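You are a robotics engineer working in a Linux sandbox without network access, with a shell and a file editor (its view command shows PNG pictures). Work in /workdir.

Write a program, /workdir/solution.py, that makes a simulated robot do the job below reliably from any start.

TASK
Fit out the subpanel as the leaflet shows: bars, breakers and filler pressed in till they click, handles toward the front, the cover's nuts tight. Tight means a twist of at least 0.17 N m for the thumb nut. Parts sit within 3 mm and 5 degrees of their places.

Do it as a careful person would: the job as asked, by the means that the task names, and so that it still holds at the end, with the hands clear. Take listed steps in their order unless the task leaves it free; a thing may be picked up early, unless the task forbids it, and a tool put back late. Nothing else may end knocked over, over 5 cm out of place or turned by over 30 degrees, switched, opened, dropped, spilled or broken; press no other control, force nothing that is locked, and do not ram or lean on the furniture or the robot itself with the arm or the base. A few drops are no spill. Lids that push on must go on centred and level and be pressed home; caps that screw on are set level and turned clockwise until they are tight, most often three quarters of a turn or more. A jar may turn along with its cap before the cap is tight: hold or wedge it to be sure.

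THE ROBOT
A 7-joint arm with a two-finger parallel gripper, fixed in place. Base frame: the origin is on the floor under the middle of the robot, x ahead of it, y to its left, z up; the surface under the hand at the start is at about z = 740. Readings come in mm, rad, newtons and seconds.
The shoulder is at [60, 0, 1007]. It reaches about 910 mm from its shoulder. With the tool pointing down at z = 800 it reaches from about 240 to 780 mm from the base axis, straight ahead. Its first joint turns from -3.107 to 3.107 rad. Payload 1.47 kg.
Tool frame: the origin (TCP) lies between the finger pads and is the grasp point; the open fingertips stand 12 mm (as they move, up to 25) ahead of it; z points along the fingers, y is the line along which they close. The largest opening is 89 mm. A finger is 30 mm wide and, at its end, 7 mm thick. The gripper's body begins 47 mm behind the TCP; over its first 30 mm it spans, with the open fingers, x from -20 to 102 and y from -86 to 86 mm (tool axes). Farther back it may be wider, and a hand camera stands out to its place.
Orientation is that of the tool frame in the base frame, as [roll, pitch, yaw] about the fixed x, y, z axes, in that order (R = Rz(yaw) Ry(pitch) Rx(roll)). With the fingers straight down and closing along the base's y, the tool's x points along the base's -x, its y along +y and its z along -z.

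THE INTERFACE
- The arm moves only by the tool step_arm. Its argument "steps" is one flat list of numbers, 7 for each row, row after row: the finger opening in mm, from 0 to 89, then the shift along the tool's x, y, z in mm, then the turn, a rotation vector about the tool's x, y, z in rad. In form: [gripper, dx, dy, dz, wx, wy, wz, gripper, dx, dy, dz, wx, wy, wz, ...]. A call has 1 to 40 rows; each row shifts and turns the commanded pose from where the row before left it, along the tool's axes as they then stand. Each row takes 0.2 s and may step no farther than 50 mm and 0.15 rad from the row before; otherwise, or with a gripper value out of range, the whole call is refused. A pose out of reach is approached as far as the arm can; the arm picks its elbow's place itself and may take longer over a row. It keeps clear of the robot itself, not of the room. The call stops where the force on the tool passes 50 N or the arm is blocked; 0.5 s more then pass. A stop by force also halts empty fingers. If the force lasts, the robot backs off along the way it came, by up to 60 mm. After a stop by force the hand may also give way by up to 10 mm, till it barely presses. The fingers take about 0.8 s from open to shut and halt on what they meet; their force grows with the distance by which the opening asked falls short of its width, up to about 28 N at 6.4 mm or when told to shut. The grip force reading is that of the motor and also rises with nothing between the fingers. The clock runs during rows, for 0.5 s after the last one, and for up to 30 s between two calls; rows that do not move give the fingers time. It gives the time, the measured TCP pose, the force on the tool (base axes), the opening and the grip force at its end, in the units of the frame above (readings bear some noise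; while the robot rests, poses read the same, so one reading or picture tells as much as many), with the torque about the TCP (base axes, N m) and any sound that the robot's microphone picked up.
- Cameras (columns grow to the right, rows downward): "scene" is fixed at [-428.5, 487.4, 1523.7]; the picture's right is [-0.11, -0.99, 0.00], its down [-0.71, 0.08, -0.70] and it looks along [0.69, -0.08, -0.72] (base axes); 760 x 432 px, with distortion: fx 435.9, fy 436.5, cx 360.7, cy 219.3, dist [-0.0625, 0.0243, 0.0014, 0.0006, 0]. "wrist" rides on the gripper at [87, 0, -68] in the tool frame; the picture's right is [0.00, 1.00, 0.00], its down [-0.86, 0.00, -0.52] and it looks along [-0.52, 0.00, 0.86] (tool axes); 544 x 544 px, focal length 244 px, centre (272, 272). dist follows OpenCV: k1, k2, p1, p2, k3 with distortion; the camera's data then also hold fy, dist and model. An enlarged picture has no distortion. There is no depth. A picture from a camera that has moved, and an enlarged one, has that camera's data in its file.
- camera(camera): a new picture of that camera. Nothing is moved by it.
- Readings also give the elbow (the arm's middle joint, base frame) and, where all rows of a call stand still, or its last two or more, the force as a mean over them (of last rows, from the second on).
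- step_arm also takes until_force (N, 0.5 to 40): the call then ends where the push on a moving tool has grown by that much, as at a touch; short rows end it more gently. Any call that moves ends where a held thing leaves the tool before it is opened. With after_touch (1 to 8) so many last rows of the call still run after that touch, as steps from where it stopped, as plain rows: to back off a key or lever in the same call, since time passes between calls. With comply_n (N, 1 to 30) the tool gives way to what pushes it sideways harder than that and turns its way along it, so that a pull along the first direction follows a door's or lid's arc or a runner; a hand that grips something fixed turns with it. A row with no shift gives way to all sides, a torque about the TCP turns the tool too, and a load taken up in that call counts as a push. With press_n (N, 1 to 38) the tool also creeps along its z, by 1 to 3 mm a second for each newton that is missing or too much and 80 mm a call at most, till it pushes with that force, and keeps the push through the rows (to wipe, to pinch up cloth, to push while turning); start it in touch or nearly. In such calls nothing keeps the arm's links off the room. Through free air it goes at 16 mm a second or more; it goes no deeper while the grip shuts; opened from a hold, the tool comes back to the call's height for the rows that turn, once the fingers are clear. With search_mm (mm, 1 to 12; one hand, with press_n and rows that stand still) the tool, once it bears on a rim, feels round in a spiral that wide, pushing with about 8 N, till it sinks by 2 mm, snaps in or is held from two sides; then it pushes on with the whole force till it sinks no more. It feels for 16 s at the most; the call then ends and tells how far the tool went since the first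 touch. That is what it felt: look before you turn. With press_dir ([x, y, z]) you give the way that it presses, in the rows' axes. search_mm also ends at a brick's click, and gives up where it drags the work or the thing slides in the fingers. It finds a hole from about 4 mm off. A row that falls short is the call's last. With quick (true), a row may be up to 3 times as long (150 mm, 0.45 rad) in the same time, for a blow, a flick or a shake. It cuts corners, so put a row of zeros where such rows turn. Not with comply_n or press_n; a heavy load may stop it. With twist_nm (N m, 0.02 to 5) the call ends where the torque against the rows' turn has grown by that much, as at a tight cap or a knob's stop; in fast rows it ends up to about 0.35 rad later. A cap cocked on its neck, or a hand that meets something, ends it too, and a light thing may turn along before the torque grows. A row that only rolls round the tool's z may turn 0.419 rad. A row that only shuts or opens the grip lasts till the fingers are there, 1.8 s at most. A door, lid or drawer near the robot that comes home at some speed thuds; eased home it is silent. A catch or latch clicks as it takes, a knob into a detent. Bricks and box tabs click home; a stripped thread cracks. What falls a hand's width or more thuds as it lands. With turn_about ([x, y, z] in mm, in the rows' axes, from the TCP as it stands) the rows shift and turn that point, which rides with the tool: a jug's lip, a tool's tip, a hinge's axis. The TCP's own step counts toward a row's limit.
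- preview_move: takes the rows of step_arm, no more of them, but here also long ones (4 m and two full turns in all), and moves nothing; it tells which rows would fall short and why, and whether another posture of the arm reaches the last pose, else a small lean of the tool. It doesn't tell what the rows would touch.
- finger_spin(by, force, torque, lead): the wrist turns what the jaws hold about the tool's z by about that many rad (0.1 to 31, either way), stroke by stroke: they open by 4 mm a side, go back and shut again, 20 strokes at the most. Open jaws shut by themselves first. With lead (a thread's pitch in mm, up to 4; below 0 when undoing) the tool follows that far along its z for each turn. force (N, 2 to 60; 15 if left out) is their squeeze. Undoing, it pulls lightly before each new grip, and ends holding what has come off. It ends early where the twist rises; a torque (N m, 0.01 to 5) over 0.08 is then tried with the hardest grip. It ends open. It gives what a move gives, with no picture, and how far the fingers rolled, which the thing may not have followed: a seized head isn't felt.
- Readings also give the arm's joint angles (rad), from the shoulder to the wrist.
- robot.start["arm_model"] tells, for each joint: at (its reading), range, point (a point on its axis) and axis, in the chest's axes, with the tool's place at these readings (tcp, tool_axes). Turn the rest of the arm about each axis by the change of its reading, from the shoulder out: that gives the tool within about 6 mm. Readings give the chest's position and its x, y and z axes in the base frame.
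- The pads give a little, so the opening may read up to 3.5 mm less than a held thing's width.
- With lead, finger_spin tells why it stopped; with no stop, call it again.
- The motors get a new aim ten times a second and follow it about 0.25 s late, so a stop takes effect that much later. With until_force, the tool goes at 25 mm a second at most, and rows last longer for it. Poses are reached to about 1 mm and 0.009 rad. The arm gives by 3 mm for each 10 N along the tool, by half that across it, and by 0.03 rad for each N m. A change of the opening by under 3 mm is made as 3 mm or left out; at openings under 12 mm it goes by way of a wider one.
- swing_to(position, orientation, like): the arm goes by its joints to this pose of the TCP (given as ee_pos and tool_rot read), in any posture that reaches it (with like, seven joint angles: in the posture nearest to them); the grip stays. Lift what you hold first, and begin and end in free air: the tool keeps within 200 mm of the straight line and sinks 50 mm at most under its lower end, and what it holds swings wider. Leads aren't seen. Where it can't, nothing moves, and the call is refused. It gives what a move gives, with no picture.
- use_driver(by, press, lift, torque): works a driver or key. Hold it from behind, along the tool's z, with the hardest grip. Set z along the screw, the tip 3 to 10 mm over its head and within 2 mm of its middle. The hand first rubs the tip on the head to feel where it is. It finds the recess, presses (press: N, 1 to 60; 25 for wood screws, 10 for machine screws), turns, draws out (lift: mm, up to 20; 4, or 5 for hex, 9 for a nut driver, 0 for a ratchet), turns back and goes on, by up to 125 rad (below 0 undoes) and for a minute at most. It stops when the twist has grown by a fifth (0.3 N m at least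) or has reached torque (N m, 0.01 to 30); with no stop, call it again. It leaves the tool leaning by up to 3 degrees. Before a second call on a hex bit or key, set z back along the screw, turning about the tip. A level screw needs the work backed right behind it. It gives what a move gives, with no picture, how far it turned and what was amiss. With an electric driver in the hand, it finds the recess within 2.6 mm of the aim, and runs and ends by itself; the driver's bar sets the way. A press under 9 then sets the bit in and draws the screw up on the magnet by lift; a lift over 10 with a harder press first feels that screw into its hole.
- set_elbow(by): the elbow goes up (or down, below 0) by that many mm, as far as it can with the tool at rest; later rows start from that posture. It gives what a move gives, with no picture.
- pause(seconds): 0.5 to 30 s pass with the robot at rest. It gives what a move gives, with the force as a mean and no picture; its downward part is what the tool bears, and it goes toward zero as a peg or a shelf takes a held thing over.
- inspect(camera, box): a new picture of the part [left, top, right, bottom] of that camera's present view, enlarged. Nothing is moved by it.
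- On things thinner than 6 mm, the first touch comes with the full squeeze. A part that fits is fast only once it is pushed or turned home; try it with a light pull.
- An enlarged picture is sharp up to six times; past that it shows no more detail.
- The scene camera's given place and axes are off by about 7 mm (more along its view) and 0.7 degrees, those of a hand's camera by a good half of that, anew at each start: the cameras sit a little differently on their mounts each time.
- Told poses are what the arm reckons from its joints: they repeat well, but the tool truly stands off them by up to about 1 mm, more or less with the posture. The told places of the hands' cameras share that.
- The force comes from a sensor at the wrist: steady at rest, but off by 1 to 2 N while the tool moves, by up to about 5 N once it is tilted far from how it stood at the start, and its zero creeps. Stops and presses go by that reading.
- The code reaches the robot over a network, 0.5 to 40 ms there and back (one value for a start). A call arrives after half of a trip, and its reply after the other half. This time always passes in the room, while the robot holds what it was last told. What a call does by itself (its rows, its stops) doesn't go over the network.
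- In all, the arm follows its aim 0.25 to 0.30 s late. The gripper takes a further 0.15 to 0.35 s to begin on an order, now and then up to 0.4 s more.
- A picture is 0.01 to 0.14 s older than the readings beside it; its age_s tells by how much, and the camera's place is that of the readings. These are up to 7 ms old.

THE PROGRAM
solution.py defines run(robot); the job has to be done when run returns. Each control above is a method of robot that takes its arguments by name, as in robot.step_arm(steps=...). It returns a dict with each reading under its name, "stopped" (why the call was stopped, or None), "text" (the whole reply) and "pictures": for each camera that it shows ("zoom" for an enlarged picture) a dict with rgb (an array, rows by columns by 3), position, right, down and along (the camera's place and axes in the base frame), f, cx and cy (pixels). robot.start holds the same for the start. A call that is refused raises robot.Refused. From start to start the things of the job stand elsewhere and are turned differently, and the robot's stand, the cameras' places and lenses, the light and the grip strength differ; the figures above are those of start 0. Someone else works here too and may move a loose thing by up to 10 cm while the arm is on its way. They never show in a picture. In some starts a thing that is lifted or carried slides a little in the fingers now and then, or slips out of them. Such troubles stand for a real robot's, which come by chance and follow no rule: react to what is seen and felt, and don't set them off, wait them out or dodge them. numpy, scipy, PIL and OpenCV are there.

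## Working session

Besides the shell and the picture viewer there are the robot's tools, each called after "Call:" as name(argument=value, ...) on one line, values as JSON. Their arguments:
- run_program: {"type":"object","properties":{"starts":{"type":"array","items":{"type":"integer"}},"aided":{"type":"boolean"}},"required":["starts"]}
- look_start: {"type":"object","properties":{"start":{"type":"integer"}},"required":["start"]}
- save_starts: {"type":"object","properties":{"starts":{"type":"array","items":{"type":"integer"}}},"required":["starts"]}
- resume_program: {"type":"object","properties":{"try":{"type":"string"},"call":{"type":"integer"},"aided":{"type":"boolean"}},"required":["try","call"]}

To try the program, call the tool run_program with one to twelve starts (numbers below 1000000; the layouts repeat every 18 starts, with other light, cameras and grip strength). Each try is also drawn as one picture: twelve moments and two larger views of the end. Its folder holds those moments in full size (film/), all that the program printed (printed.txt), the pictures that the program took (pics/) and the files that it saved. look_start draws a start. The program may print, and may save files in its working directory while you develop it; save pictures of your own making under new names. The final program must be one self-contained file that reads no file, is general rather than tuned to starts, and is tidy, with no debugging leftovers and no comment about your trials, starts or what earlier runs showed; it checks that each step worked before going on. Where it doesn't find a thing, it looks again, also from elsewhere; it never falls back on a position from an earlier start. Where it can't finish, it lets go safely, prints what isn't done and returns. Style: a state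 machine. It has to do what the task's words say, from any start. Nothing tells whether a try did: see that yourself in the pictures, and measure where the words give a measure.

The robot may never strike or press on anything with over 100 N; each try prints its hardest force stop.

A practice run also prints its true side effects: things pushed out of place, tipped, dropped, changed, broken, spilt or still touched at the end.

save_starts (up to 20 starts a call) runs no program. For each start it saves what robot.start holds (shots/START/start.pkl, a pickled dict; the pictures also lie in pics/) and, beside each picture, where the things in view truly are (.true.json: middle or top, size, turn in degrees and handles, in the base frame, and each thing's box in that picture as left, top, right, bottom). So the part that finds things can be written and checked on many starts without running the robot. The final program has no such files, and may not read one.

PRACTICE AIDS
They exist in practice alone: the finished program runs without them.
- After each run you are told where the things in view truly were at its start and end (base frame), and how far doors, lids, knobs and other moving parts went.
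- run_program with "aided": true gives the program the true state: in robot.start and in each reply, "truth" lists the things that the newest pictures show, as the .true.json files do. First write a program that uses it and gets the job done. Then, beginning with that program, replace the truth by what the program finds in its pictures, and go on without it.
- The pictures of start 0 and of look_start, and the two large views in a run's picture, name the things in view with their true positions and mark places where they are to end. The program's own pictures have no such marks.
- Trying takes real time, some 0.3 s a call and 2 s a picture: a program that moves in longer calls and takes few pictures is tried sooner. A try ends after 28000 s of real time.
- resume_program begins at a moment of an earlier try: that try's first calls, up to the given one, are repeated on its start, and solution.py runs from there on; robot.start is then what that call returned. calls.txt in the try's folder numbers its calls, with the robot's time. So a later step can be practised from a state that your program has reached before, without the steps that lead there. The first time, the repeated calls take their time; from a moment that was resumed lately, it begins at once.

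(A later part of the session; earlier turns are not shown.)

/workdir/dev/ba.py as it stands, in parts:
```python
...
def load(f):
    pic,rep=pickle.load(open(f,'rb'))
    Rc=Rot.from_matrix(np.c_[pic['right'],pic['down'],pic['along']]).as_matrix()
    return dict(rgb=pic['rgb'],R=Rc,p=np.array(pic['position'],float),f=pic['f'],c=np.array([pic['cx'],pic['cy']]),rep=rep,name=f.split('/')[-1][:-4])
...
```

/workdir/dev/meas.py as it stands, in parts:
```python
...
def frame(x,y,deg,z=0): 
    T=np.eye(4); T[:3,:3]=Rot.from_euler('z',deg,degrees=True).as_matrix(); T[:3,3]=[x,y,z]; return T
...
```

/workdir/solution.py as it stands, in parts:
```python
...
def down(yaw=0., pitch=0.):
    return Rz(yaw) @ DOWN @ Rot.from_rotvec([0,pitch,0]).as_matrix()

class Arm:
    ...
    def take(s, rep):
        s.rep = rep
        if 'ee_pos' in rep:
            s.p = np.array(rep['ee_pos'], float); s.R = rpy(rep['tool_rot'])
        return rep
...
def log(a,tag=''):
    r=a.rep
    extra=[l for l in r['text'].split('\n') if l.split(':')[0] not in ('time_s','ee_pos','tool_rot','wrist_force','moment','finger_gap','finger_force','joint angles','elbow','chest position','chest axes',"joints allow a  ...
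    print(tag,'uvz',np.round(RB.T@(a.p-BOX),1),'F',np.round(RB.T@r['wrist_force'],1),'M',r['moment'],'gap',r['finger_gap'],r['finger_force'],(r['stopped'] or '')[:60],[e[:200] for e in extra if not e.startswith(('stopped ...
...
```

View /tmp/m.png

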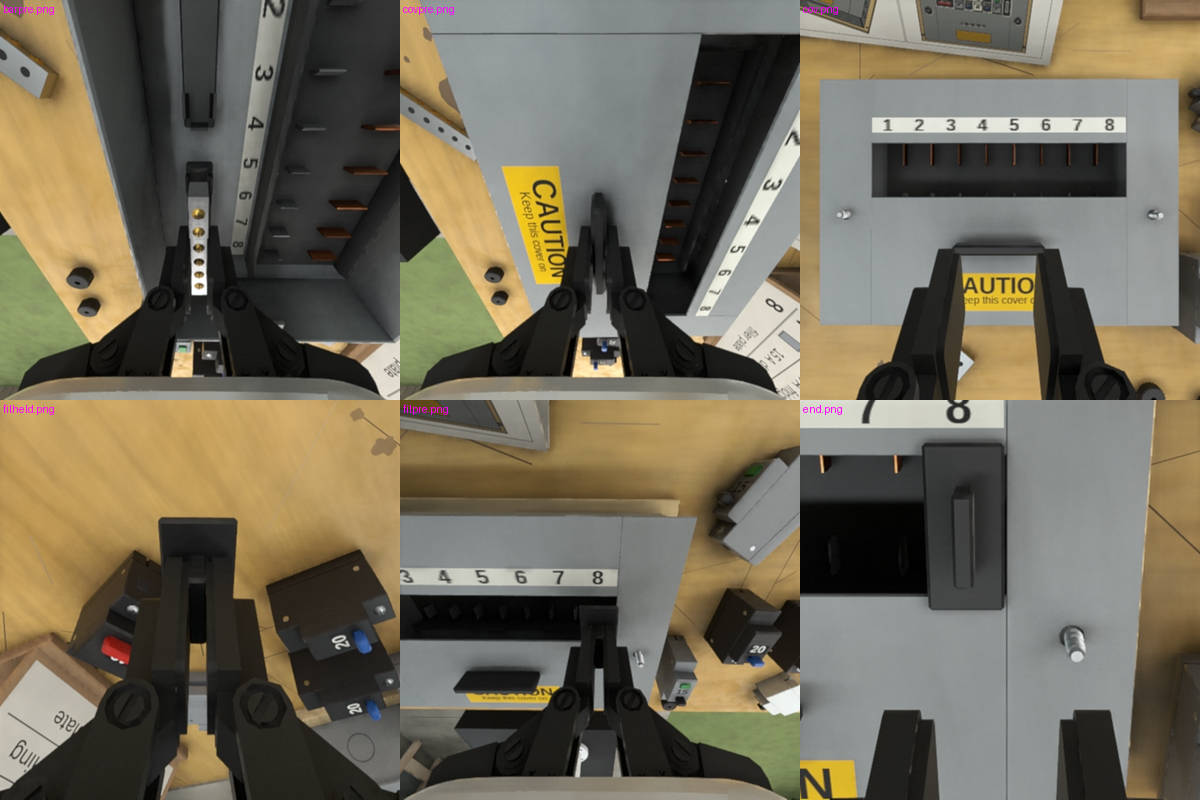

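```bash
cd /workdir
mkdir -p src && cat > src/a_geom.py <<'EOF'
"""Fits out the kitchen subpanel as its leaflet shows.

The hand's camera finds the box and the parts by fitting their shapes to its pictures. A state
machine then takes the parts in the leaflet's order: it looks at a part, stands it up or brings
it within reach if need be, takes it, measures how it sits in the fingers, and presses it in
till it clicks (or, for a nut, runs it down till it is tight).

Lengths are in mm, angles in rad; a pose is a 4 x 4 matrix. The panel frame has its origin on
the bench under the middle of the box, x along the slots from 1 to 8, y to the back, z up.
"""
import itertools
from dataclasses import dataclass
from functools import lru_cache

import cv2
import numpy as np
from scipy import ndimage
from scipy.spatial import ConvexHull
from scipy.spatial.transform import Rotation

# ---------------------------------------------------------------- poses

EX, EY, EZ = np.eye(3)
DEG = np.pi / 180


def pose(position=(0, 0, 0), rotation=None):
    T = np.eye(4)
    T[:3, 3] = position
    if rotation is not None:
        T[:3, :3] = rotation
    return T


def shift(x=0.0, y=0.0, z=0.0):
    return pose((x, y, z))


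def turn(vector):
    return pose(rotation=cv2.Rodrigues(np.asarray(vector, float))[0])


def flat(x, y, z, yaw):
    return shift(x, y, z) @ turn(EZ * yaw)


def inverse(T):
    return pose(-T[:3, :3].T @ T[:3, 3], T[:3, :3].T)


def apply(T, points):
    return np.asarray(points, float) @ T[:3, :3].T + T[:3, 3]


def twist(six):
    """The pose made of a shift and a rotation vector."""
    return shift(*six[:3]) @ turn(six[3:])


def rotation_vector(T):
    return Rotation.from_matrix(T[:3, :3]).as_rotvec()


def unit(vector):
    return np.asarray(vector, float) / np.linalg.norm(vector)


def heading(vector):
    return np.arctan2(vector[1], vector[0])


def level(angle):
    return np.array([np.cos(angle), np.sin(angle), 0.0])


def leaning(side, lean=0.0):
    """The hand with its camera toward the level vector side; lean > 0 tips the camera down."""
    z = -EZ * np.cos(lean) - side * np.sin(lean)
    x = side * np.cos(lean) - EZ * np.sin(lean)
    return pose(rotation=np.c_[x, np.cross(z, x), z])


def moved(T, vector):
    return shift(*vector) @ T


# ---------------------------------------------------------------- shapes

class Piece:
    """A convex solid, given by its corners."""

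    def __init__(self, corners, paint=None):
        self.corners = np.asarray(corners, float)
        self.paint = paint
        self.hull = ConvexHull(self.corners)
        self.planes = np.unique(self.hull.equations.round(5), axis=0)
        self.low, self.high = self.corners.min(0), self.corners.max(0)

    def edges(self):
        """Each sharp edge, as its two ends and the normals of its two faces."""
        hull = self.hull
        for i, (face, others) in enumerate(zip(hull.simplices, hull.neighbors)):
            for k, j in enumerate(others):
                normals = hull.equations[[i, j], :3]
                if i < j and normals[0] @ normals[1] < 0.999:
                    yield (*self.corners[np.delete(face, k)], *normals)

    def hides(self, eye, points):
        """Whether the solid lies between the eye and each point."""
        start = self.planes[:, :3] @ eye + self.planes[:, 3] + 0.12
        slope = (points - eye) @ self.planes[:, :3].T
        t = -start / np.where(np.abs(slope) < 1e-9, 1e-9, slope)
        enter = np.where(slope < 0, t, 0).max(1)
        leave = np.where(slope >= 0, t, 1).min(1)
        return np.maximum(enter, 0) < np.minimum(leave, 1)

    def distance(self, points):
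        """A lower bound of each point's distance; below 0 inside."""
        faces = (points @ self.planes[:, :3].T + self.planes[:, 3]).max(1)
        beyond = np.maximum(np.maximum(self.low - points, points - self.high), 0)
        return np.where(faces > 0, np.maximum(faces, np.linalg.norm(beyond, axis=1)), faces)

    def skin(self, step):
        """Points all over the surface, at most about step apart."""
        points = []
        for a, b, c in self.corners[self.hull.simplices]:
            n = int(max(np.linalg.norm(e) for e in (b - a, c - a, c - b)) / step) + 1
            i, j = np.array([(i, j) for i in range(n + 1) for j in range(n + 1 - i)]).T / n
            points.append(a + np.outer(i, b - a) + np.outer(j, c - a))
        points = np.vstack([self.corners] + points)
        first = np.unique(np.round(points / (0.8 * step)), axis=0, return_index=True)[1]
        return points[np.union1d(first, np.arange(len(self.corners)))]


def block(xs, ys, zs, paint=None):
    return Piece(list(itertools.product(xs, ys, zs)), paint)


def prism(xs, profile, paint=None):
    """A profile in y and z, drawn out along x."""
    return Piece([(x, y, z) for x in xs for y, z in profile], paint)


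def circle(centre, radius, normal=EZ, n=12):
    a = unit(np.cross(normal, EY if abs(normal[1]) < 0.9 else EX))
    angles = np.arange(n) * 2 * np.pi / n
    return centre + radius * (np.outer(np.cos(angles), a) + np.outer(np.sin(angles), np.cross(normal, a)))


def rectangle(xs, ys, z):
    return np.array([(xs[0], ys[0], z), (xs[1], ys[0], z), (xs[1], ys[1], z), (xs[0], ys[1], z)], float)


def both(a):
    return (-a, a)


@dataclass
class Mark:
    """A flat, convex patch on a surface: a label, a hole, a screw's head."""
    outline: np.ndarray
    normal: np.ndarray
    paint: str = None
    weight: float = 1.0


class Shape:
    """Solid pieces and marks, with sample points along the edges that a camera can make out."""

    def __init__(self, pieces, marks=(), step=2.5, outlined=True):
        self.pieces, self.marks = pieces, marks
        self.corners = np.vstack([p.corners for p in pieces])
        self.low, self.high = self.corners.min(0), self.corners.max(0)
        self.middle = (self.low + self.high) / 2
        lines = [(*e, 1.0, True) for p in pieces if outlined for e in p.edges()]
        lines += [(a, b, m.normal, m.normal, m.weight, False)
                  for m in marks for a, b in zip(m.outline, np.roll(m.outline, 1, 0))]
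        rows = []
        for a, b, left, right, weight, solid in lines:
            length = np.linalg.norm(b - a)
            n = max(1, round(length / step))
            if length > 2.5 or not solid:
                rows += [np.r_[a + (b - a) * (i + 0.5) / n, (b - a) / length, left, right, weight, solid]
                         for i in range(n)]
        rows = np.array(rows).reshape(-1, 14)
        self.points, self.tangents, self.left, self.right = (rows[:, i:i + 3] for i in (0, 3, 6, 9))
        self.weights, self.solid = rows[:, 12], rows[:, 13] > 0

    def hides(self, eye, points):
        hidden = np.zeros(len(points), bool)
        for piece in self.pieces:
            hidden |= piece.hides(eye, points)
        return hidden

    def distance(self, points):
        return np.min([piece.distance(points) for piece in self.pieces], axis=0)

    @lru_cache(maxsize=None)
    def skin(self, step):
        return np.vstack([piece.skin(step) for piece in self.pieces])

EOF
cat > src/b_models.py <<'EOF'

# ---------------------------------------------------------------- the things of the job

BENCH_Z = 740.0
SLOT_PITCH, SLOT_Y, PAN_Z = 25.4, 26.5, 21.0
HOLDER_X, HOLDER_Y = 55.0, -60.3
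STUD_X, STUD_Y, RIM_Z = 124.0, -10.3, 70.0
SHOULDER_Z, NOSE_Z, NOSE_LENGTH, BREAKER_LENGTH = 45.5, 57.8, 42.0, 74.0
HANDLE_Y = -36.0


def slot_x(number):
    return (number - 4.5) * SLOT_PITCH


def breaker_shape(poles, body, handle, button=None):
    """Origin under the middle of the foot; the handle sits toward -y."""
    half = poles * SLOT_PITCH / 2 - 0.35
    end, nose = BREAKER_LENGTH / 2, NOSE_LENGTH / 2
    grip = 5.5 if poles == 1 else 20.0
    pieces = [
        prism(both(half), [(s * y, z) for s in both(1)
                           for y, z in ((end - 1.5, 0), (end, 1.5), (end, SHOULDER_Z))], body),
        prism(both(half), [(s * y, z) for s in both(1)
                           for y, z in ((nose, SHOULDER_Z), (nose, NOSE_Z - 1.2), (nose - 1.2, NOSE_Z))], body),
        block(both(grip - 0.3), (-14.3, -7.7), (NOSE_Z, 67.0), handle)]
    if button:
        pieces.append(block(both(5.8), (8.3, 15.9), (NOSE_Z, NOSE_Z + 1.6), button))
    marks = [Mark(circle((x, -29.5, SHOULDER_Z + 0.5), 3.7), EZ, 'metal')
             for x in (np.arange(poles) - (poles - 1) / 2) * SLOT_PITCH]
    marks += [Mark(circle((s * half, y, z), 2.0, s * EX, 8), s * EX, None, 0.7)
              for s in both(1) for y, z in ((-28.5, 17.7), (28.5, 38.0))]
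    return Shape(pieces, marks)


def bar_shape():
    xs = np.arange(-30, 31, 12)
    marks = [Mark(circle((x, s * 5, 8), 2.5, s * EY, 8), s * EY, 'black', 1.5) for x in xs for s in both(1)]
    marks += [Mark(circle((x, 0, 16.6), 3.2, EZ, 8), EZ, 'brass') for x in xs]
    return Shape([block(both(40), both(5), (0, 16), 'metal')], marks)


def nut_shape():
    body = Piece(np.vstack([circle((0, 0, z), 12.1, n=16) for z in (0.5, 14.3)]), 'black')
    return Shape([body], [Mark(circle((0, 0, 14.8), 3.2), EZ, None, 1.5)])


def filler_shape():
    return Shape([block(both(12), both(26), (5, 7.3), 'black'), block(both(11.5), both(21.5), (0, 5), 'black'),
                  block(both(3), both(14), (7.3, 19.6), 'black')], step=2.0)


def cover_shape():
    """Origin under the middle of the sheet."""
    pieces = [block(both(144), both(99), (0, 2), 'grey'),
              block(both(35), (HANDLE_Y - 4, HANDLE_Y + 4), (2, 21.5), 'black')]
    marks = [Mark(rectangle(both(102.2), (4.5, 48.4), 2), EZ, 'gap'),
             Mark(rectangle(both(101.8), (56, 68.7), 2), EZ, 'white'),
             Mark(rectangle(both(50), (-87.3, -57.3), 2), EZ, 'yellow')]
    marks += [Mark(circle((x, STUD_Y, 2), 3.5), EZ, None) for x in both(STUD_X)]
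    return Shape(pieces, marks, step=5.0)


def box_shape():
    pieces = [block(both(155), both(109), (0, 12)), block(both(140), both(94), (12, 15)),
              block(both(107.5), (-16, 69), (15, PAN_Z)),
              block(both(107.5), (-16, -12), (PAN_Z, 35)), block(both(107.5), (65, 69), (PAN_Z, 35))]
    marks = [Mark(rectangle(both(102), (-31, -18.4), 15), EZ, None, 2.0),
             Mark(rectangle(both(140), both(94), RIM_Z - 0.4), EZ)]
    for s in both(1):
        pieces += [block((s * 138, s * 140), both(94), (15, RIM_Z - 0.4)),
                   block(both(140), (s * 92, s * 94), (15, RIM_Z - 0.4)),
                   block((s * 112.3, s * 138), (STUD_Y - 12, STUD_Y + 12), (RIM_Z - 3, RIM_Z - 1)),
                   block((s * STUD_X - 3, s * STUD_X + 3), (STUD_Y - 3, STUD_Y + 3), (RIM_Z - 1, 83)),
                   block((s * 10, s * 100), (HOLDER_Y - 9, HOLDER_Y + 9), (15, PAN_Z))]
        marks.append(Mark(rectangle((s * 112.3, s * 138), (STUD_Y - 12, STUD_Y + 12), RIM_Z - 1), EZ, None, 2.0))
    marks += [Mark(np.array([(s * 107.5, -9, PAN_Z), (s * 107.5, 62, PAN_Z)]), EZ, None, 0.7) for s in both(1)]
    return Shape(pieces, marks, step=4.0, outlined=False)


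SHAPES = {
    'double breaker': breaker_shape(2, 'black', 'red'),
    'single breaker': breaker_shape(1, 'black', 'blue'),
    'arc fault breaker': breaker_shape(1, 'grey', 'black', 'green'),
    'ground fault breaker': breaker_shape(1, 'white', 'black', 'yellow'),
    'terminal bar': bar_shape(),
    'thumb nut': nut_shape(),
    'filler plate': filler_shape(),
    'panel cover': cover_shape(),
}
BOX = box_shape()

# ---------------------------------------------------------------- the hand

OPEN = 89.0
CAMERA_AT = np.array([87.0, 0.0, -68.0])
CAMERA_PITCH = 0.545


def tip_reach(opening):
    """How far the fingertips stand ahead of the TCP; the fingers swing on 55 mm links."""
    return float(np.sqrt(55 ** 2 - (opening / 2 - 9) ** 2) - 29.5)


@lru_cache(maxsize=None)
def finger_shape(opening):
    y, z = opening / 2, tip_reach(opening)
    pieces = []
    for s in both(1):
        pieces += [block(both(15), (s * y, s * (y + 7)), (z - 38, z)),
                   block(both(9), (s * (y + 6), s * (y + 11.5)), (z - 40, z - 7)),
                   prism(both(11), [(s * a, b) for a, b in (
                       (y + 4, z - 38), (y + 15, z - 38), (y + 34, z - 59), (y + 42, z - 76), (y + 40, z - 84),
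                       (35, -95), (min(y + 3, 13), -72), (y + 3, z - 48))])]
    return Shape(pieces, outlined=False)


PALM = Shape([
    Piece([(s * x, t * y, z) for s in both(1) for t in both(1)
           for x, y, z in ((19, 46, -47), (38, 52, -120), (40, 44, -150))]),
    block((-66, -25), both(22), (-130, -82)),
    Piece([(x, y, z) for y in both(24) for x, z in ((72, -72), (101, -53), (116, -80), (86, -100))]),
    Piece([(x, y, z) for y in both(8) for x, z in ((35, -128), (35, -108), (90, -95), (85, -80))]),
], outlined=False)

EOF
cat > src/c_vision.py <<'EOF'

# ---------------------------------------------------------------- pictures

class View:
    """A picture of the hand's camera. mount is the correction of the camera's told pose."""

    def __init__(self, picture, tool, opening, mount):
        self.rgb = np.ascontiguousarray(picture['rgb'][..., :3])
        axes = Rotation.from_matrix(np.c_[picture['right'], picture['down'], picture['along']])
        self.told = pose(picture['position'], axes.as_matrix())
        self.camera = self.told @ mount
        self.f = float(picture['f'])
        self.centre = np.array([picture['cx'], picture['cy']], float) - 0.5
        self.tool, self.opening = tool, round(opening)
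        self.size = np.array(self.rgb.shape[1::-1])
        self.logs = np.log(cv2.GaussianBlur(self.rgb.astype(np.float32), (0, 0), 0.8) + 14)

    def pixels(self, local):
        """The pixels of points given in the camera's frame."""
        return self.centre + self.f * local[..., :2] / np.maximum(local[..., 2:], 1.0)

    def project(self, points):
        return self.pixels(apply(inverse(self.camera), points))

    def inside(self, pixels, border=3):
        return ((pixels > border) & (pixels < self.size - 1 - border)).all(-1)

    def outline(self, T, corners):
        """The outline of a convex solid in the picture, for drawing with 3 bits of fraction."""
        pixels = np.clip(self.project(apply(T, corners)), -4000, 4000)
        return cv2.convexHull(np.round(pixels * 8).astype(np.int32))

    def draw(self, canvas, T, shape, value=1):
        for piece in shape.pieces:
            if apply(inverse(self.camera) @ T, piece.corners)[:, 2].min() > 1:
                cv2.fillConvexPoly(canvas, self.outline(T, piece.corners), value, shift=3)
        return canvas

    def blank(self):
        return np.zeros(self.rgb.shape[:2], np.uint8)

    def hand_mask(self, margin=3.0):
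        """Where the hand hides the view; the margin is in mm at the fingertips."""
        mask = self.draw(self.blank(), self.tool, finger_shape(self.opening))
        mask[max(0, int(self.centre[1] + 0.68 * self.f)):] = 1
        return cv2.distanceTransform(1 - mask, cv2.DIST_L2, 3) <= margin * self.f / 110


def sample(image, pixels, border=0):
    """The image's values at an array of pixels (rows x columns x 2)."""
    pixels = pixels.astype(np.float32)
    return cv2.remap(image, pixels[..., 0], pixels[..., 1], cv2.INTER_LINEAR,
                     borderMode=cv2.BORDER_CONSTANT, borderValue=(border,) * 3)


def plan_grid(frame, xs, ys, cell, z=0.0):
    """Base-frame points of a raster that lies level in frame; columns run along x."""
    x, y = np.meshgrid(np.arange(*xs, cell), np.arange(*ys, cell))
    return apply(frame, np.stack([x, y, np.full_like(x, z, dtype=float)], -1))


# ---------------------------------------------------------------- fitting a shape to edges

class EdgeFit:
    """Finds the numbers x for which a shape's edges lie on the edges in some views.

    place(x, view) gives the shape's pose in that view's camera frame; x starts at 0, and
    spread is how far each number is expected to be off."""

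    STEP = 0.5

    def __init__(self, shape, views, place, spread, others=(), margin=3.0):
        self.shape, self.views, self.place, self.others = shape, views, place, others
        self.spread = np.asarray(spread, float)
        self.x = np.zeros(len(spread))
        self.masks = [view.hand_mask(margin) for view in views]
        self.support = self.seen = 0.0

    def visible(self, view, mask, T):
        """The weight of each edge sample in this view; 0 where it is hidden."""
        shape, eye = self.shape, inverse(T)[:3, 3]
        sight = eye - shape.points
        sight /= np.linalg.norm(sight, axis=1)[:, None]
        a, b = (sight * shape.left).sum(1), (sight * shape.right).sum(1)
        inner = shape.solid & (np.minimum(a, b) > 0.05)
        weights = shape.weights * np.where(inner, 0.5, 1.0) * (np.maximum(a, b) > np.where(shape.solid, 0.02, 0.25))
        pixels = view.pixels(apply(T, shape.points))
        weights *= view.inside(pixels)
        i = np.flatnonzero(weights)
        column, row = np.round(pixels[i]).astype(int).T
        hidden = mask[row, column] | shape.hides(eye, shape.points[i])
        for other, other_pose in self.others:
            to_other = inverse(other_pose) @ view.camera
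            hidden |= other.hides(to_other[:3, 3], apply(to_other @ T, shape.points[i]))
        weights[i[hidden]] = 0
        return weights

    def measure(self, reach):
        """Edge strength across each visible sample, and how x moves the sample that way."""
        found = []
        n = int(reach / self.STEP) + 2
        for view, mask in zip(self.views, self.masks):
            T = self.place(self.x, view)
            weights = self.visible(view, mask, T)
            i = np.flatnonzero(weights)
            if len(i) < 5:
                continue
            points = self.shape.points[i]
            local = apply(T, points)
            pixels = view.pixels(local)
            along = view.pixels(apply(T, points + self.shape.tangents[i])) - pixels
            length = np.linalg.norm(along, axis=1)[:, None] + 1e-9
            across = along[:, ::-1] * (1, -1) / length
            scale = view.f / local[:, 2:]
            slopes = [((view.pixels(apply(self.place(self.x + d, view), points)) - pixels) * across / scale).sum(1)
                      for d in np.diag(self.spread * 1e-3)]
            line = pixels[:, None] + (across * scale)[:, None] * (np.arange(-n, n + 1) * self.STEP)[:, None]
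            values = sum(sample(view.logs, line + k * along[:, None]) for k in (-0.7, 0, 0.7)) / 3
            strength = np.linalg.norm(values[:, 2:] - values[:, :-2], axis=2) * view.inside(line[:, 1:-1], 2)
            found.append((strength, np.array(slopes).T * 1e3, weights[i] * np.minimum(1, 2 * length / scale)[:, 0]))
        return [np.concatenate(part) for part in zip(*found)] if found else None

    def search(self, axes, reach):
        """Tries a grid of changes, given in spreads as one list of values for each number."""
        found = self.measure(reach)
        if found is None:
            return self
        strength, slopes, weights = found
        every = slice(None, None, len(weights) // 600 + 1)
        merit = ndimage.maximum_filter1d(strength / (strength + 0.15), 3, axis=1)[every]
        merit = np.pad(merit * weights[every, None], ((0, 0), (1, 1)))
        axes = list(axes) + [[0]] * (len(self.x) - len(axes))
        grid = np.array(list(itertools.product(*axes)), np.float32)
        totals = []
        for chunk in np.array_split(grid, len(grid) // 2000 + 1):
            bins = np.rint(chunk @ slopes[every].T.astype(np.float32) / self.STEP).astype(int) + merit.shape[1] // 2
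            totals.append(merit[np.arange(len(merit)), np.clip(bins, 0, merit.shape[1] - 1)].sum(1))
        self.x = self.x + grid[np.argmax(np.concatenate(totals))] * self.spread
        return self

    def refine(self, widths=(1.2, 0.8, 0.6, 0.5)):
        """Draws the samples to the nearest strong edges, within ever smaller widths."""
        for width in widths:
            found = self.measure(3 * width + 0.5)
            if found is None:
                self.support = self.seen = 0.0
                break
            strength, slopes, weights = found
            before, here, after = strength[:, :-2], strength[:, 1:-1], strength[:, 2:]
            offsets = (np.arange(here.shape[1]) - here.shape[1] // 2) * self.STEP
            offsets = offsets + self.STEP * (after - before) / (2 * np.maximum(2 * here - before - after, 1e-6))
            merit = np.where((here >= before) & (here > after), here ** 2 / (here ** 2 + 0.08 ** 2), 0)
            change, rows = np.zeros(len(self.x)), np.arange(len(weights))
            for _ in range(5):
                miss = offsets - (slopes @ change)[:, None]
                pull = merit * np.exp(-0.5 * (miss / width) ** 2)
                best = (pull * np.sqrt(here)).argmax(1)
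                w = weights * pull[rows, best] / width ** 2
                self.information = slopes.T @ (slopes * w[:, None]) + np.eye(len(change))
                change = np.linalg.solve(self.information, slopes.T @ (w * offsets[rows, best]) - self.x / self.spread)
            self.x = self.x + change * self.spread
            self.seen = weights.sum()
            self.support = float(weights @ pull.max(1) / self.seen)
        return self


def steps(reach, step):
    return np.arange(-reach, reach + 1e-9, step)


def slide(T, shape, x):
    """T shifted along the bench, turned about the shape's middle and raised."""
    middle = apply(T, shape.middle)
    return flat(*(middle + (x[0], x[1], x[3])), x[2]) @ moved(T, -middle)


def fit_resting(shape, T, views, others=(), reach=5.0, lift=0.15):
    """The pose of a thing that rests near T, and the fit that gave it."""
    radius = np.linalg.norm(shape.high - shape.low) / 2
    fit = EdgeFit(shape, views, lambda x, view: inverse(view.camera) @ slide(T, shape, x),
                  (reach, reach, reach / radius, lift), others)
    if reach > 6:
        fit.search([steps(1, 0.125)] * 3, 2.4 * reach)
    fit.search([steps(min(1, 4 / reach), 0.8 / reach)] * 3, 10).refine()
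    return slide(T, shape, fit.x), fit


# ---------------------------------------------------------------- finding the box

def spot_box(view):
    """The box's rough pose, by the dark pan, white strip and holders on its floor, and a score."""
    cell, half = 3.0, 48
    x, y = np.meshgrid(*[np.arange(-half, half + 1) * cell] * 2)
    centre = view.camera[:3, 3] * (1, 1, 0)
    points = plan_grid(shift(*centre), both(540), both(540), cell, BENCH_Z + 18)
    plan = sample(view.logs.mean(2) + 0.5 * (view.logs[..., 0] - view.logs[..., 2]), view.project(points), 4.5)
    best = (-1, None)
    for yaw in np.arange(0, 360, 4) * DEG:
        u, v = x * np.cos(yaw) + y * np.sin(yaw), y * np.cos(yaw) - x * np.sin(yaw)
        pattern = np.full(x.shape, 4.5, np.float32)
        pattern[(abs(u) < 108) & (v > -17) & (v < 69)] = 3.8
        pattern[(abs(u) < 102) & (v > -31) & (v < -18)] = 5.3
        pattern[(abs(abs(u) - HOLDER_X) < 45) & (abs(v - HOLDER_Y) < 9)] = 3.9
        floor = ((abs(u) < 122) & (abs(v) < 78)).astype(np.float32)
        pattern = (pattern - pattern[floor > 0].mean()) * floor
        match, total, squares = (cv2.matchTemplate(a, b, cv2.TM_CCORR) for a, b in (
            (plan - 4.5, pattern), (plan - 4.5, floor), ((plan - 4.5) ** 2, floor)))
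        variance = np.maximum(squares - total ** 2 / floor.sum(), 0.02 * floor.sum())
        score = match / np.sqrt(variance * (pattern ** 2).sum())
        row, column = np.unravel_index(score.argmax(), score.shape)
        if score[row, column] > best[0]:
            best = (float(score[row, column]), flat(*points[row + half, column + half, :2], BENCH_Z, yaw))
    return best[1], best[0]


def calibrate(panel, views):
    """The panel's pose and the camera's mount, from views of the empty box taken all round."""
    def place(x, view):
        return inverse(view.told @ twist(x[4:])) @ slide(panel, BOX, x)

    for view in views:
        view.camera = view.told
    marks = [(fit_resting(BOX, panel, [view], reach=12, lift=4)[0], view) for view in views]
    spread = np.array([10, 10, 0.05, 2.0, 4, 4, 4, 0.007, 0.007, 0.007])
    corners = np.vstack([mark.outline for mark in BOX.marks])

    def misses(x):
        return np.concatenate([(view.pixels(apply(place(x, view), corners)) - view.project(apply(T, corners))).ravel()
                               for T, view in marks])

    x = np.zeros(len(spread))
    for width in (20, 8, 4, 2):
        miss = misses(x)
        slopes = np.array([misses(x + d) - miss for d in np.diag(spread * 1e-3)]).T * 1e3
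        w = 1 / (width ** 2 + miss ** 2)
        x -= spread * np.linalg.solve(slopes.T @ (slopes * w[:, None]) + np.eye(len(x)),
                                      slopes.T @ (w * miss) + x / spread)
    fit = EdgeFit(BOX, views, place, spread, margin=6)
    fit.x = x
    fit.refine((1.5, 1.2, 0.9, 0.7, 0.5, 0.5))
    return slide(panel, BOX, fit.x), twist(fit.x[4:]), fit.support

EOF
cat > dev/lib.py <<'EOF'
import glob,pickle,sys,os,json,time
for _f in sorted(glob.glob('/workdir/src/[a-y]_*.py')): exec(compile(open(_f).read(),_f,'exec'))
np.set_printoptions(suppress=True,precision=3,linewidth=170)
def loadv(f,mount=np.eye(4)):
    pic,rep=pickle.load(open(f,'rb'))[:2]
    tool=pose(rep['ee_pos'],Rotation.from_euler('xyz',rep['tool_rot']).as_matrix())
    v=View(pic,tool,rep['finger_gap'],mount); v.name=os.path.basename(f)[:-4]; v.rep=rep
    return v
def overlay(v,items=(),scale=1.,gam=.7,hand=False,others=()):
    im=(255*(v.rgb/255.)**gam).astype(np.uint8)
    if hand:
        m=v.hand_mask(0.01).astype(np.uint8); im[cv2.morphologyEx(m,cv2.MORPH_GRADIENT,np.ones((2,2)))>0]=(0,255,255)
    im=cv2.resize(im,None,fx=scale,fy=scale,interpolation=cv2.INTER_CUBIC)
    for shape,T in items:
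        f=EdgeFit(shape,[v],None,[1],others,margin=1); w=f.visible(v,f.masks[0],inverse(v.camera)@T)
        for u in (v.project(apply(T,shape.points[w>0]))+.5)*scale-.5: cv2.circle(im,(int(u[0]*8),int(u[1]*8)),5,(255,0,255),-1,cv2.LINE_AA,3)
    return im
def show(ims,cols,f='/tmp/m.png'):
    h=max(i.shape[0] for i in ims); w=max(i.shape[1] for i in ims)
    out=np.zeros((h*((len(ims)+cols-1)//cols),w*cols,3),np.uint8)
    for j,i in enumerate(ims):
        if i.ndim==2: i=np.repeat(i[...,None],3,2)
        out[j//cols*h:j//cols*h+i.shape[0],j%cols*w:j%cols*w+i.shape[1]]=i
    cv2.imwrite(f,out[:,:,::-1])
def xyt(T): return np.r_[T[:3,3],heading(T[:3,0])/DEG]
EOF
python3 - <<'EOF'
exec(open('/workdir/dev/lib.py').read())
V=[loadv(f'/workdir/runs/006_start1/B{i}.pkl') for i in range(10)]
t=time.time(); T,s=spot_box(loadv('/workdir/runs/006_start1/W88.pkl')); print(xyt(T),s,time.time()-t)
for sub in (range(10),[0,2,3,6,7],[0,1,4,5,6,7],[0,2,3,8,9]):
    t=time.time(); P,M,s=calibrate(T,[V[i] for i in sub]); print(xyt(P),M[:3,3],rotation_vector(M)*1e3,s,time.time()-t)
P,M,s=calibrate(T,V)
for v in V: v.camera=v.told@M
show([overlay(V[0],[(BOX,P)],1.,hand=True),overlay(V[8],[(BOX,P)],1.,hand=True)]+[overlay(loadv(f'/workdir/runs/006_start1/W{g}.pkl',M),[],1.,hand=True) for g in (88,25)],2)
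EOF
```

```text
Traceback (most recent call last):
  File "<stdin>", line 2, in <module>
  File "<string>", line 6, in loadv
KeyError: 'ee_pos'
```

View /tmp/m.png

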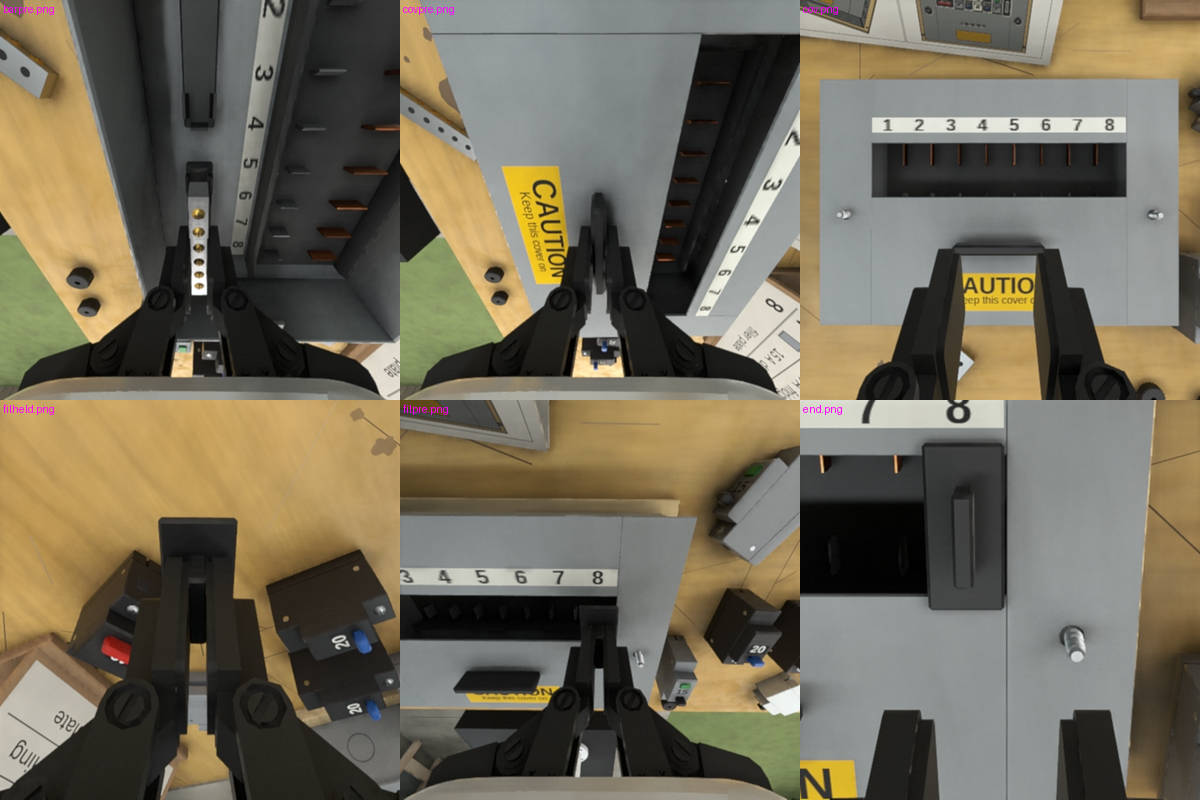

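```bash
cd /workdir && rm -f /tmp/m.png && python3 - <<'EOF'
exec(open('/workdir/dev/lib.py').read())
r=[]
for i in range(18):
    s=pickle.load(open(f'shots/{i}/start.pkl','rb')); tool=pose(s['ee_pos'],Rotation.from_euler('xyz',s['tool_rot']).as_matrix())
    v=View(s['pictures']['wrist'],tool,88,np.eye(4)); C=inverse(tool)@v.told
    r.append(np.r_[C[:3,3],C[:3,2],C[:3,0]])
r=np.array(r); print(r.mean(0).round(4).tolist(),r.std(0))
EOF
python3 - <<'EOF'
s=open('/workdir/dev/lib.py').read()
s=s.replace("""    tool=pose(rep['ee_pos'],Rotation.from_euler('xyz',rep['tool_rot']).as_matrix())
    v=View(pic,tool,rep['finger_gap'],mount);""","""    told=pose(pic['position'],Rotation.from_matrix(np.c_[pic['right'],pic['down'],pic['along']]).as_matrix())
    v=View(pic,told@inverse(CAM),gap or rep.get('finger_gap',88),mount);""").replace("def loadv(f,mount=np.eye(4)):","CAM=pose((87.45,0,-67.6),np.c_[EY,(-.8555,0,-.5178),(-.5178,0,.8555)])\ndef loadv(f,mount=np.eye(4),gap=None):")
open('/workdir/dev/lib.py','w').write(s)
EOF
cat > /tmp/t.py <<'EOF'
exec(open('/workdir/dev/lib.py').read())
V=[loadv(f'/workdir/runs/006_start1/B{i}.pkl') for i in range(10)]
t=time.time(); T,s=spot_box(loadv('/workdir/runs/006_start1/W88.pkl')); print(xyt(T),s,time.time()-t)
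for sub in (range(10),[0,2,3,6,7],[0,1,4,5,6,7],[0,2,3,8,9]):
    t=time.time(); P,M,s=calibrate(T,[V[i] for i in sub]); print(xyt(P),M[:3,3],rotation_vector(M)*1e3,s,time.time()-t)
P,M,s=calibrate(T,V)
for v in V: v.camera=v.told@M
show([overlay(V[0],[(BOX,P)],1.,hand=True),overlay(V[8],[(BOX,P)],1.,hand=True)]+[overlay(loadv(f'/workdir/runs/006_start1/W{g}.pkl',M,g),[],1.,hand=True) for g in (88,25)],2)
EOF
python3 /tmp/t.py
```

```text
[87.0386, 0.0155, -67.4715, -0.5171, 0.0001, 0.8559, 0.0003, 1.0, 0.0] [0.681 0.953 0.339 0.001 0.001 0.    0.001 0.    0.001]
[231.6 -17.  740.   92. ] 0.6706717014312744 0.3559608459472656
[233.59  -18.942 742.984  91.294] [ 5.942 -0.676  2.357] [ -3.523 -14.443 -12.333] 0.2916265271675156 0.28783202171325684
[231.909 -16.911 739.32   89.369] [ 1.566 -1.442 -0.362] [ 2.818 -0.617 -1.309] 0.1118036899500782 0.12980127334594727
[232.398 -18.969 740.495  89.861] [ 2.717 -0.012  0.159] [ 2.997  0.642 -2.185] 0.38731886844692404 0.16735029220581055
[234.542 -15.05  740.989  90.843] [ 2.222 -1.287  2.589] [ 1.829 -8.391 -8.491] 0.22026722543614674 0.14911723136901855
```

View /tmp/m.png

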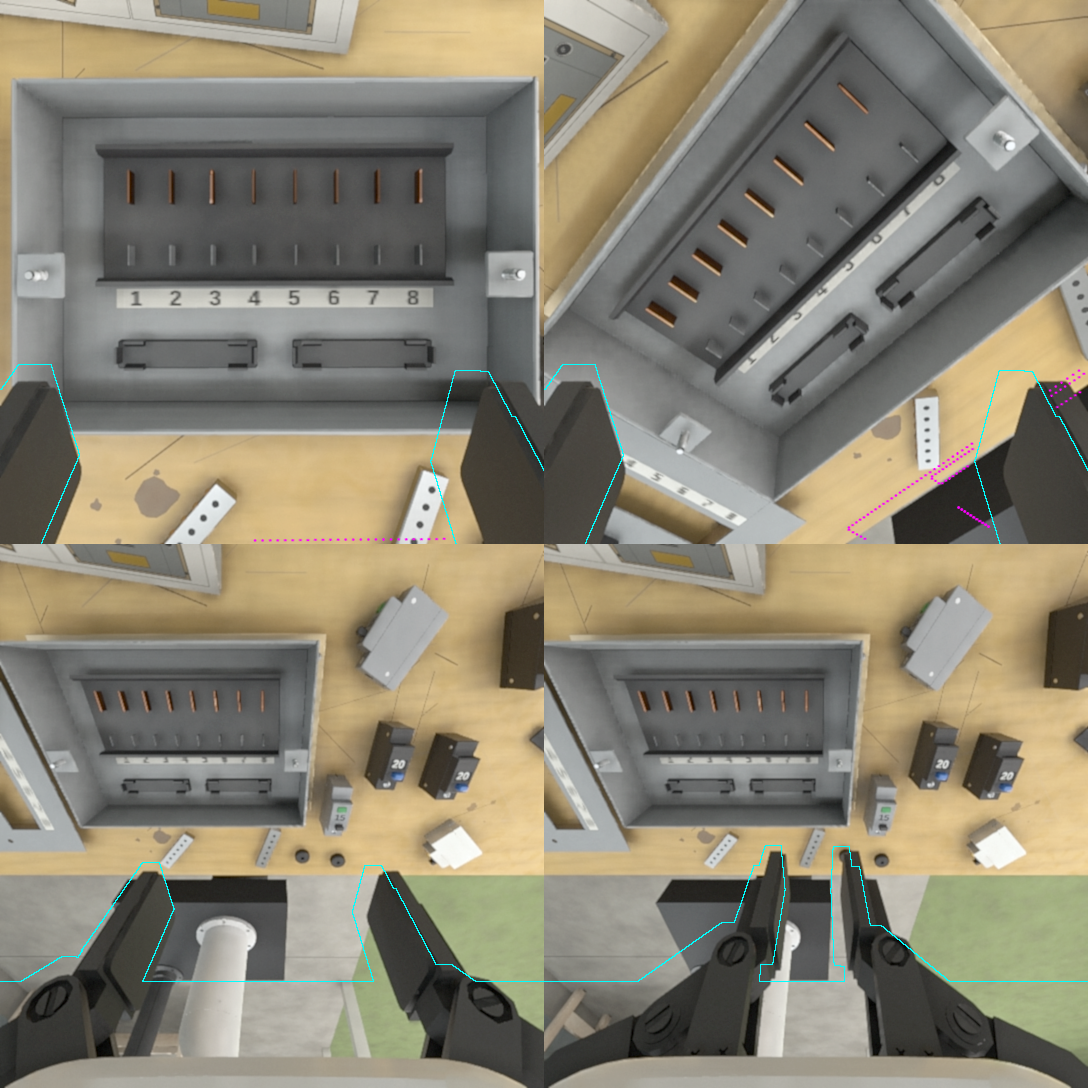

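```bash
cd /workdir; ls; ls src dev runs; wc -l src/* dev/*
```

```text
dev
pics
runs
shots
solution.py
src
start0
dev:
ba.py
ba1.npy
base.py
e1.py
kin.py
lib.py
meas.py
mont.py
x.py

runs:
002_start1
003_start1
004_start1
005_start1
006_start1
007_start1
008_start1
009_start1
010_start1
011_start1

src:
a_geom.py
b_models.py
c_vision.py
  201 src/a_geom.py
  125 src/b_models.py
  242 src/c_vision.py
   70 dev/ba.py
    8 dev/ba1.npy
   60 dev/base.py
   16 dev/e1.py
   48 dev/kin.py
   26 dev/lib.py
   54 dev/meas.py
   13 dev/mont.py
   54 dev/x.py
  917 total
```

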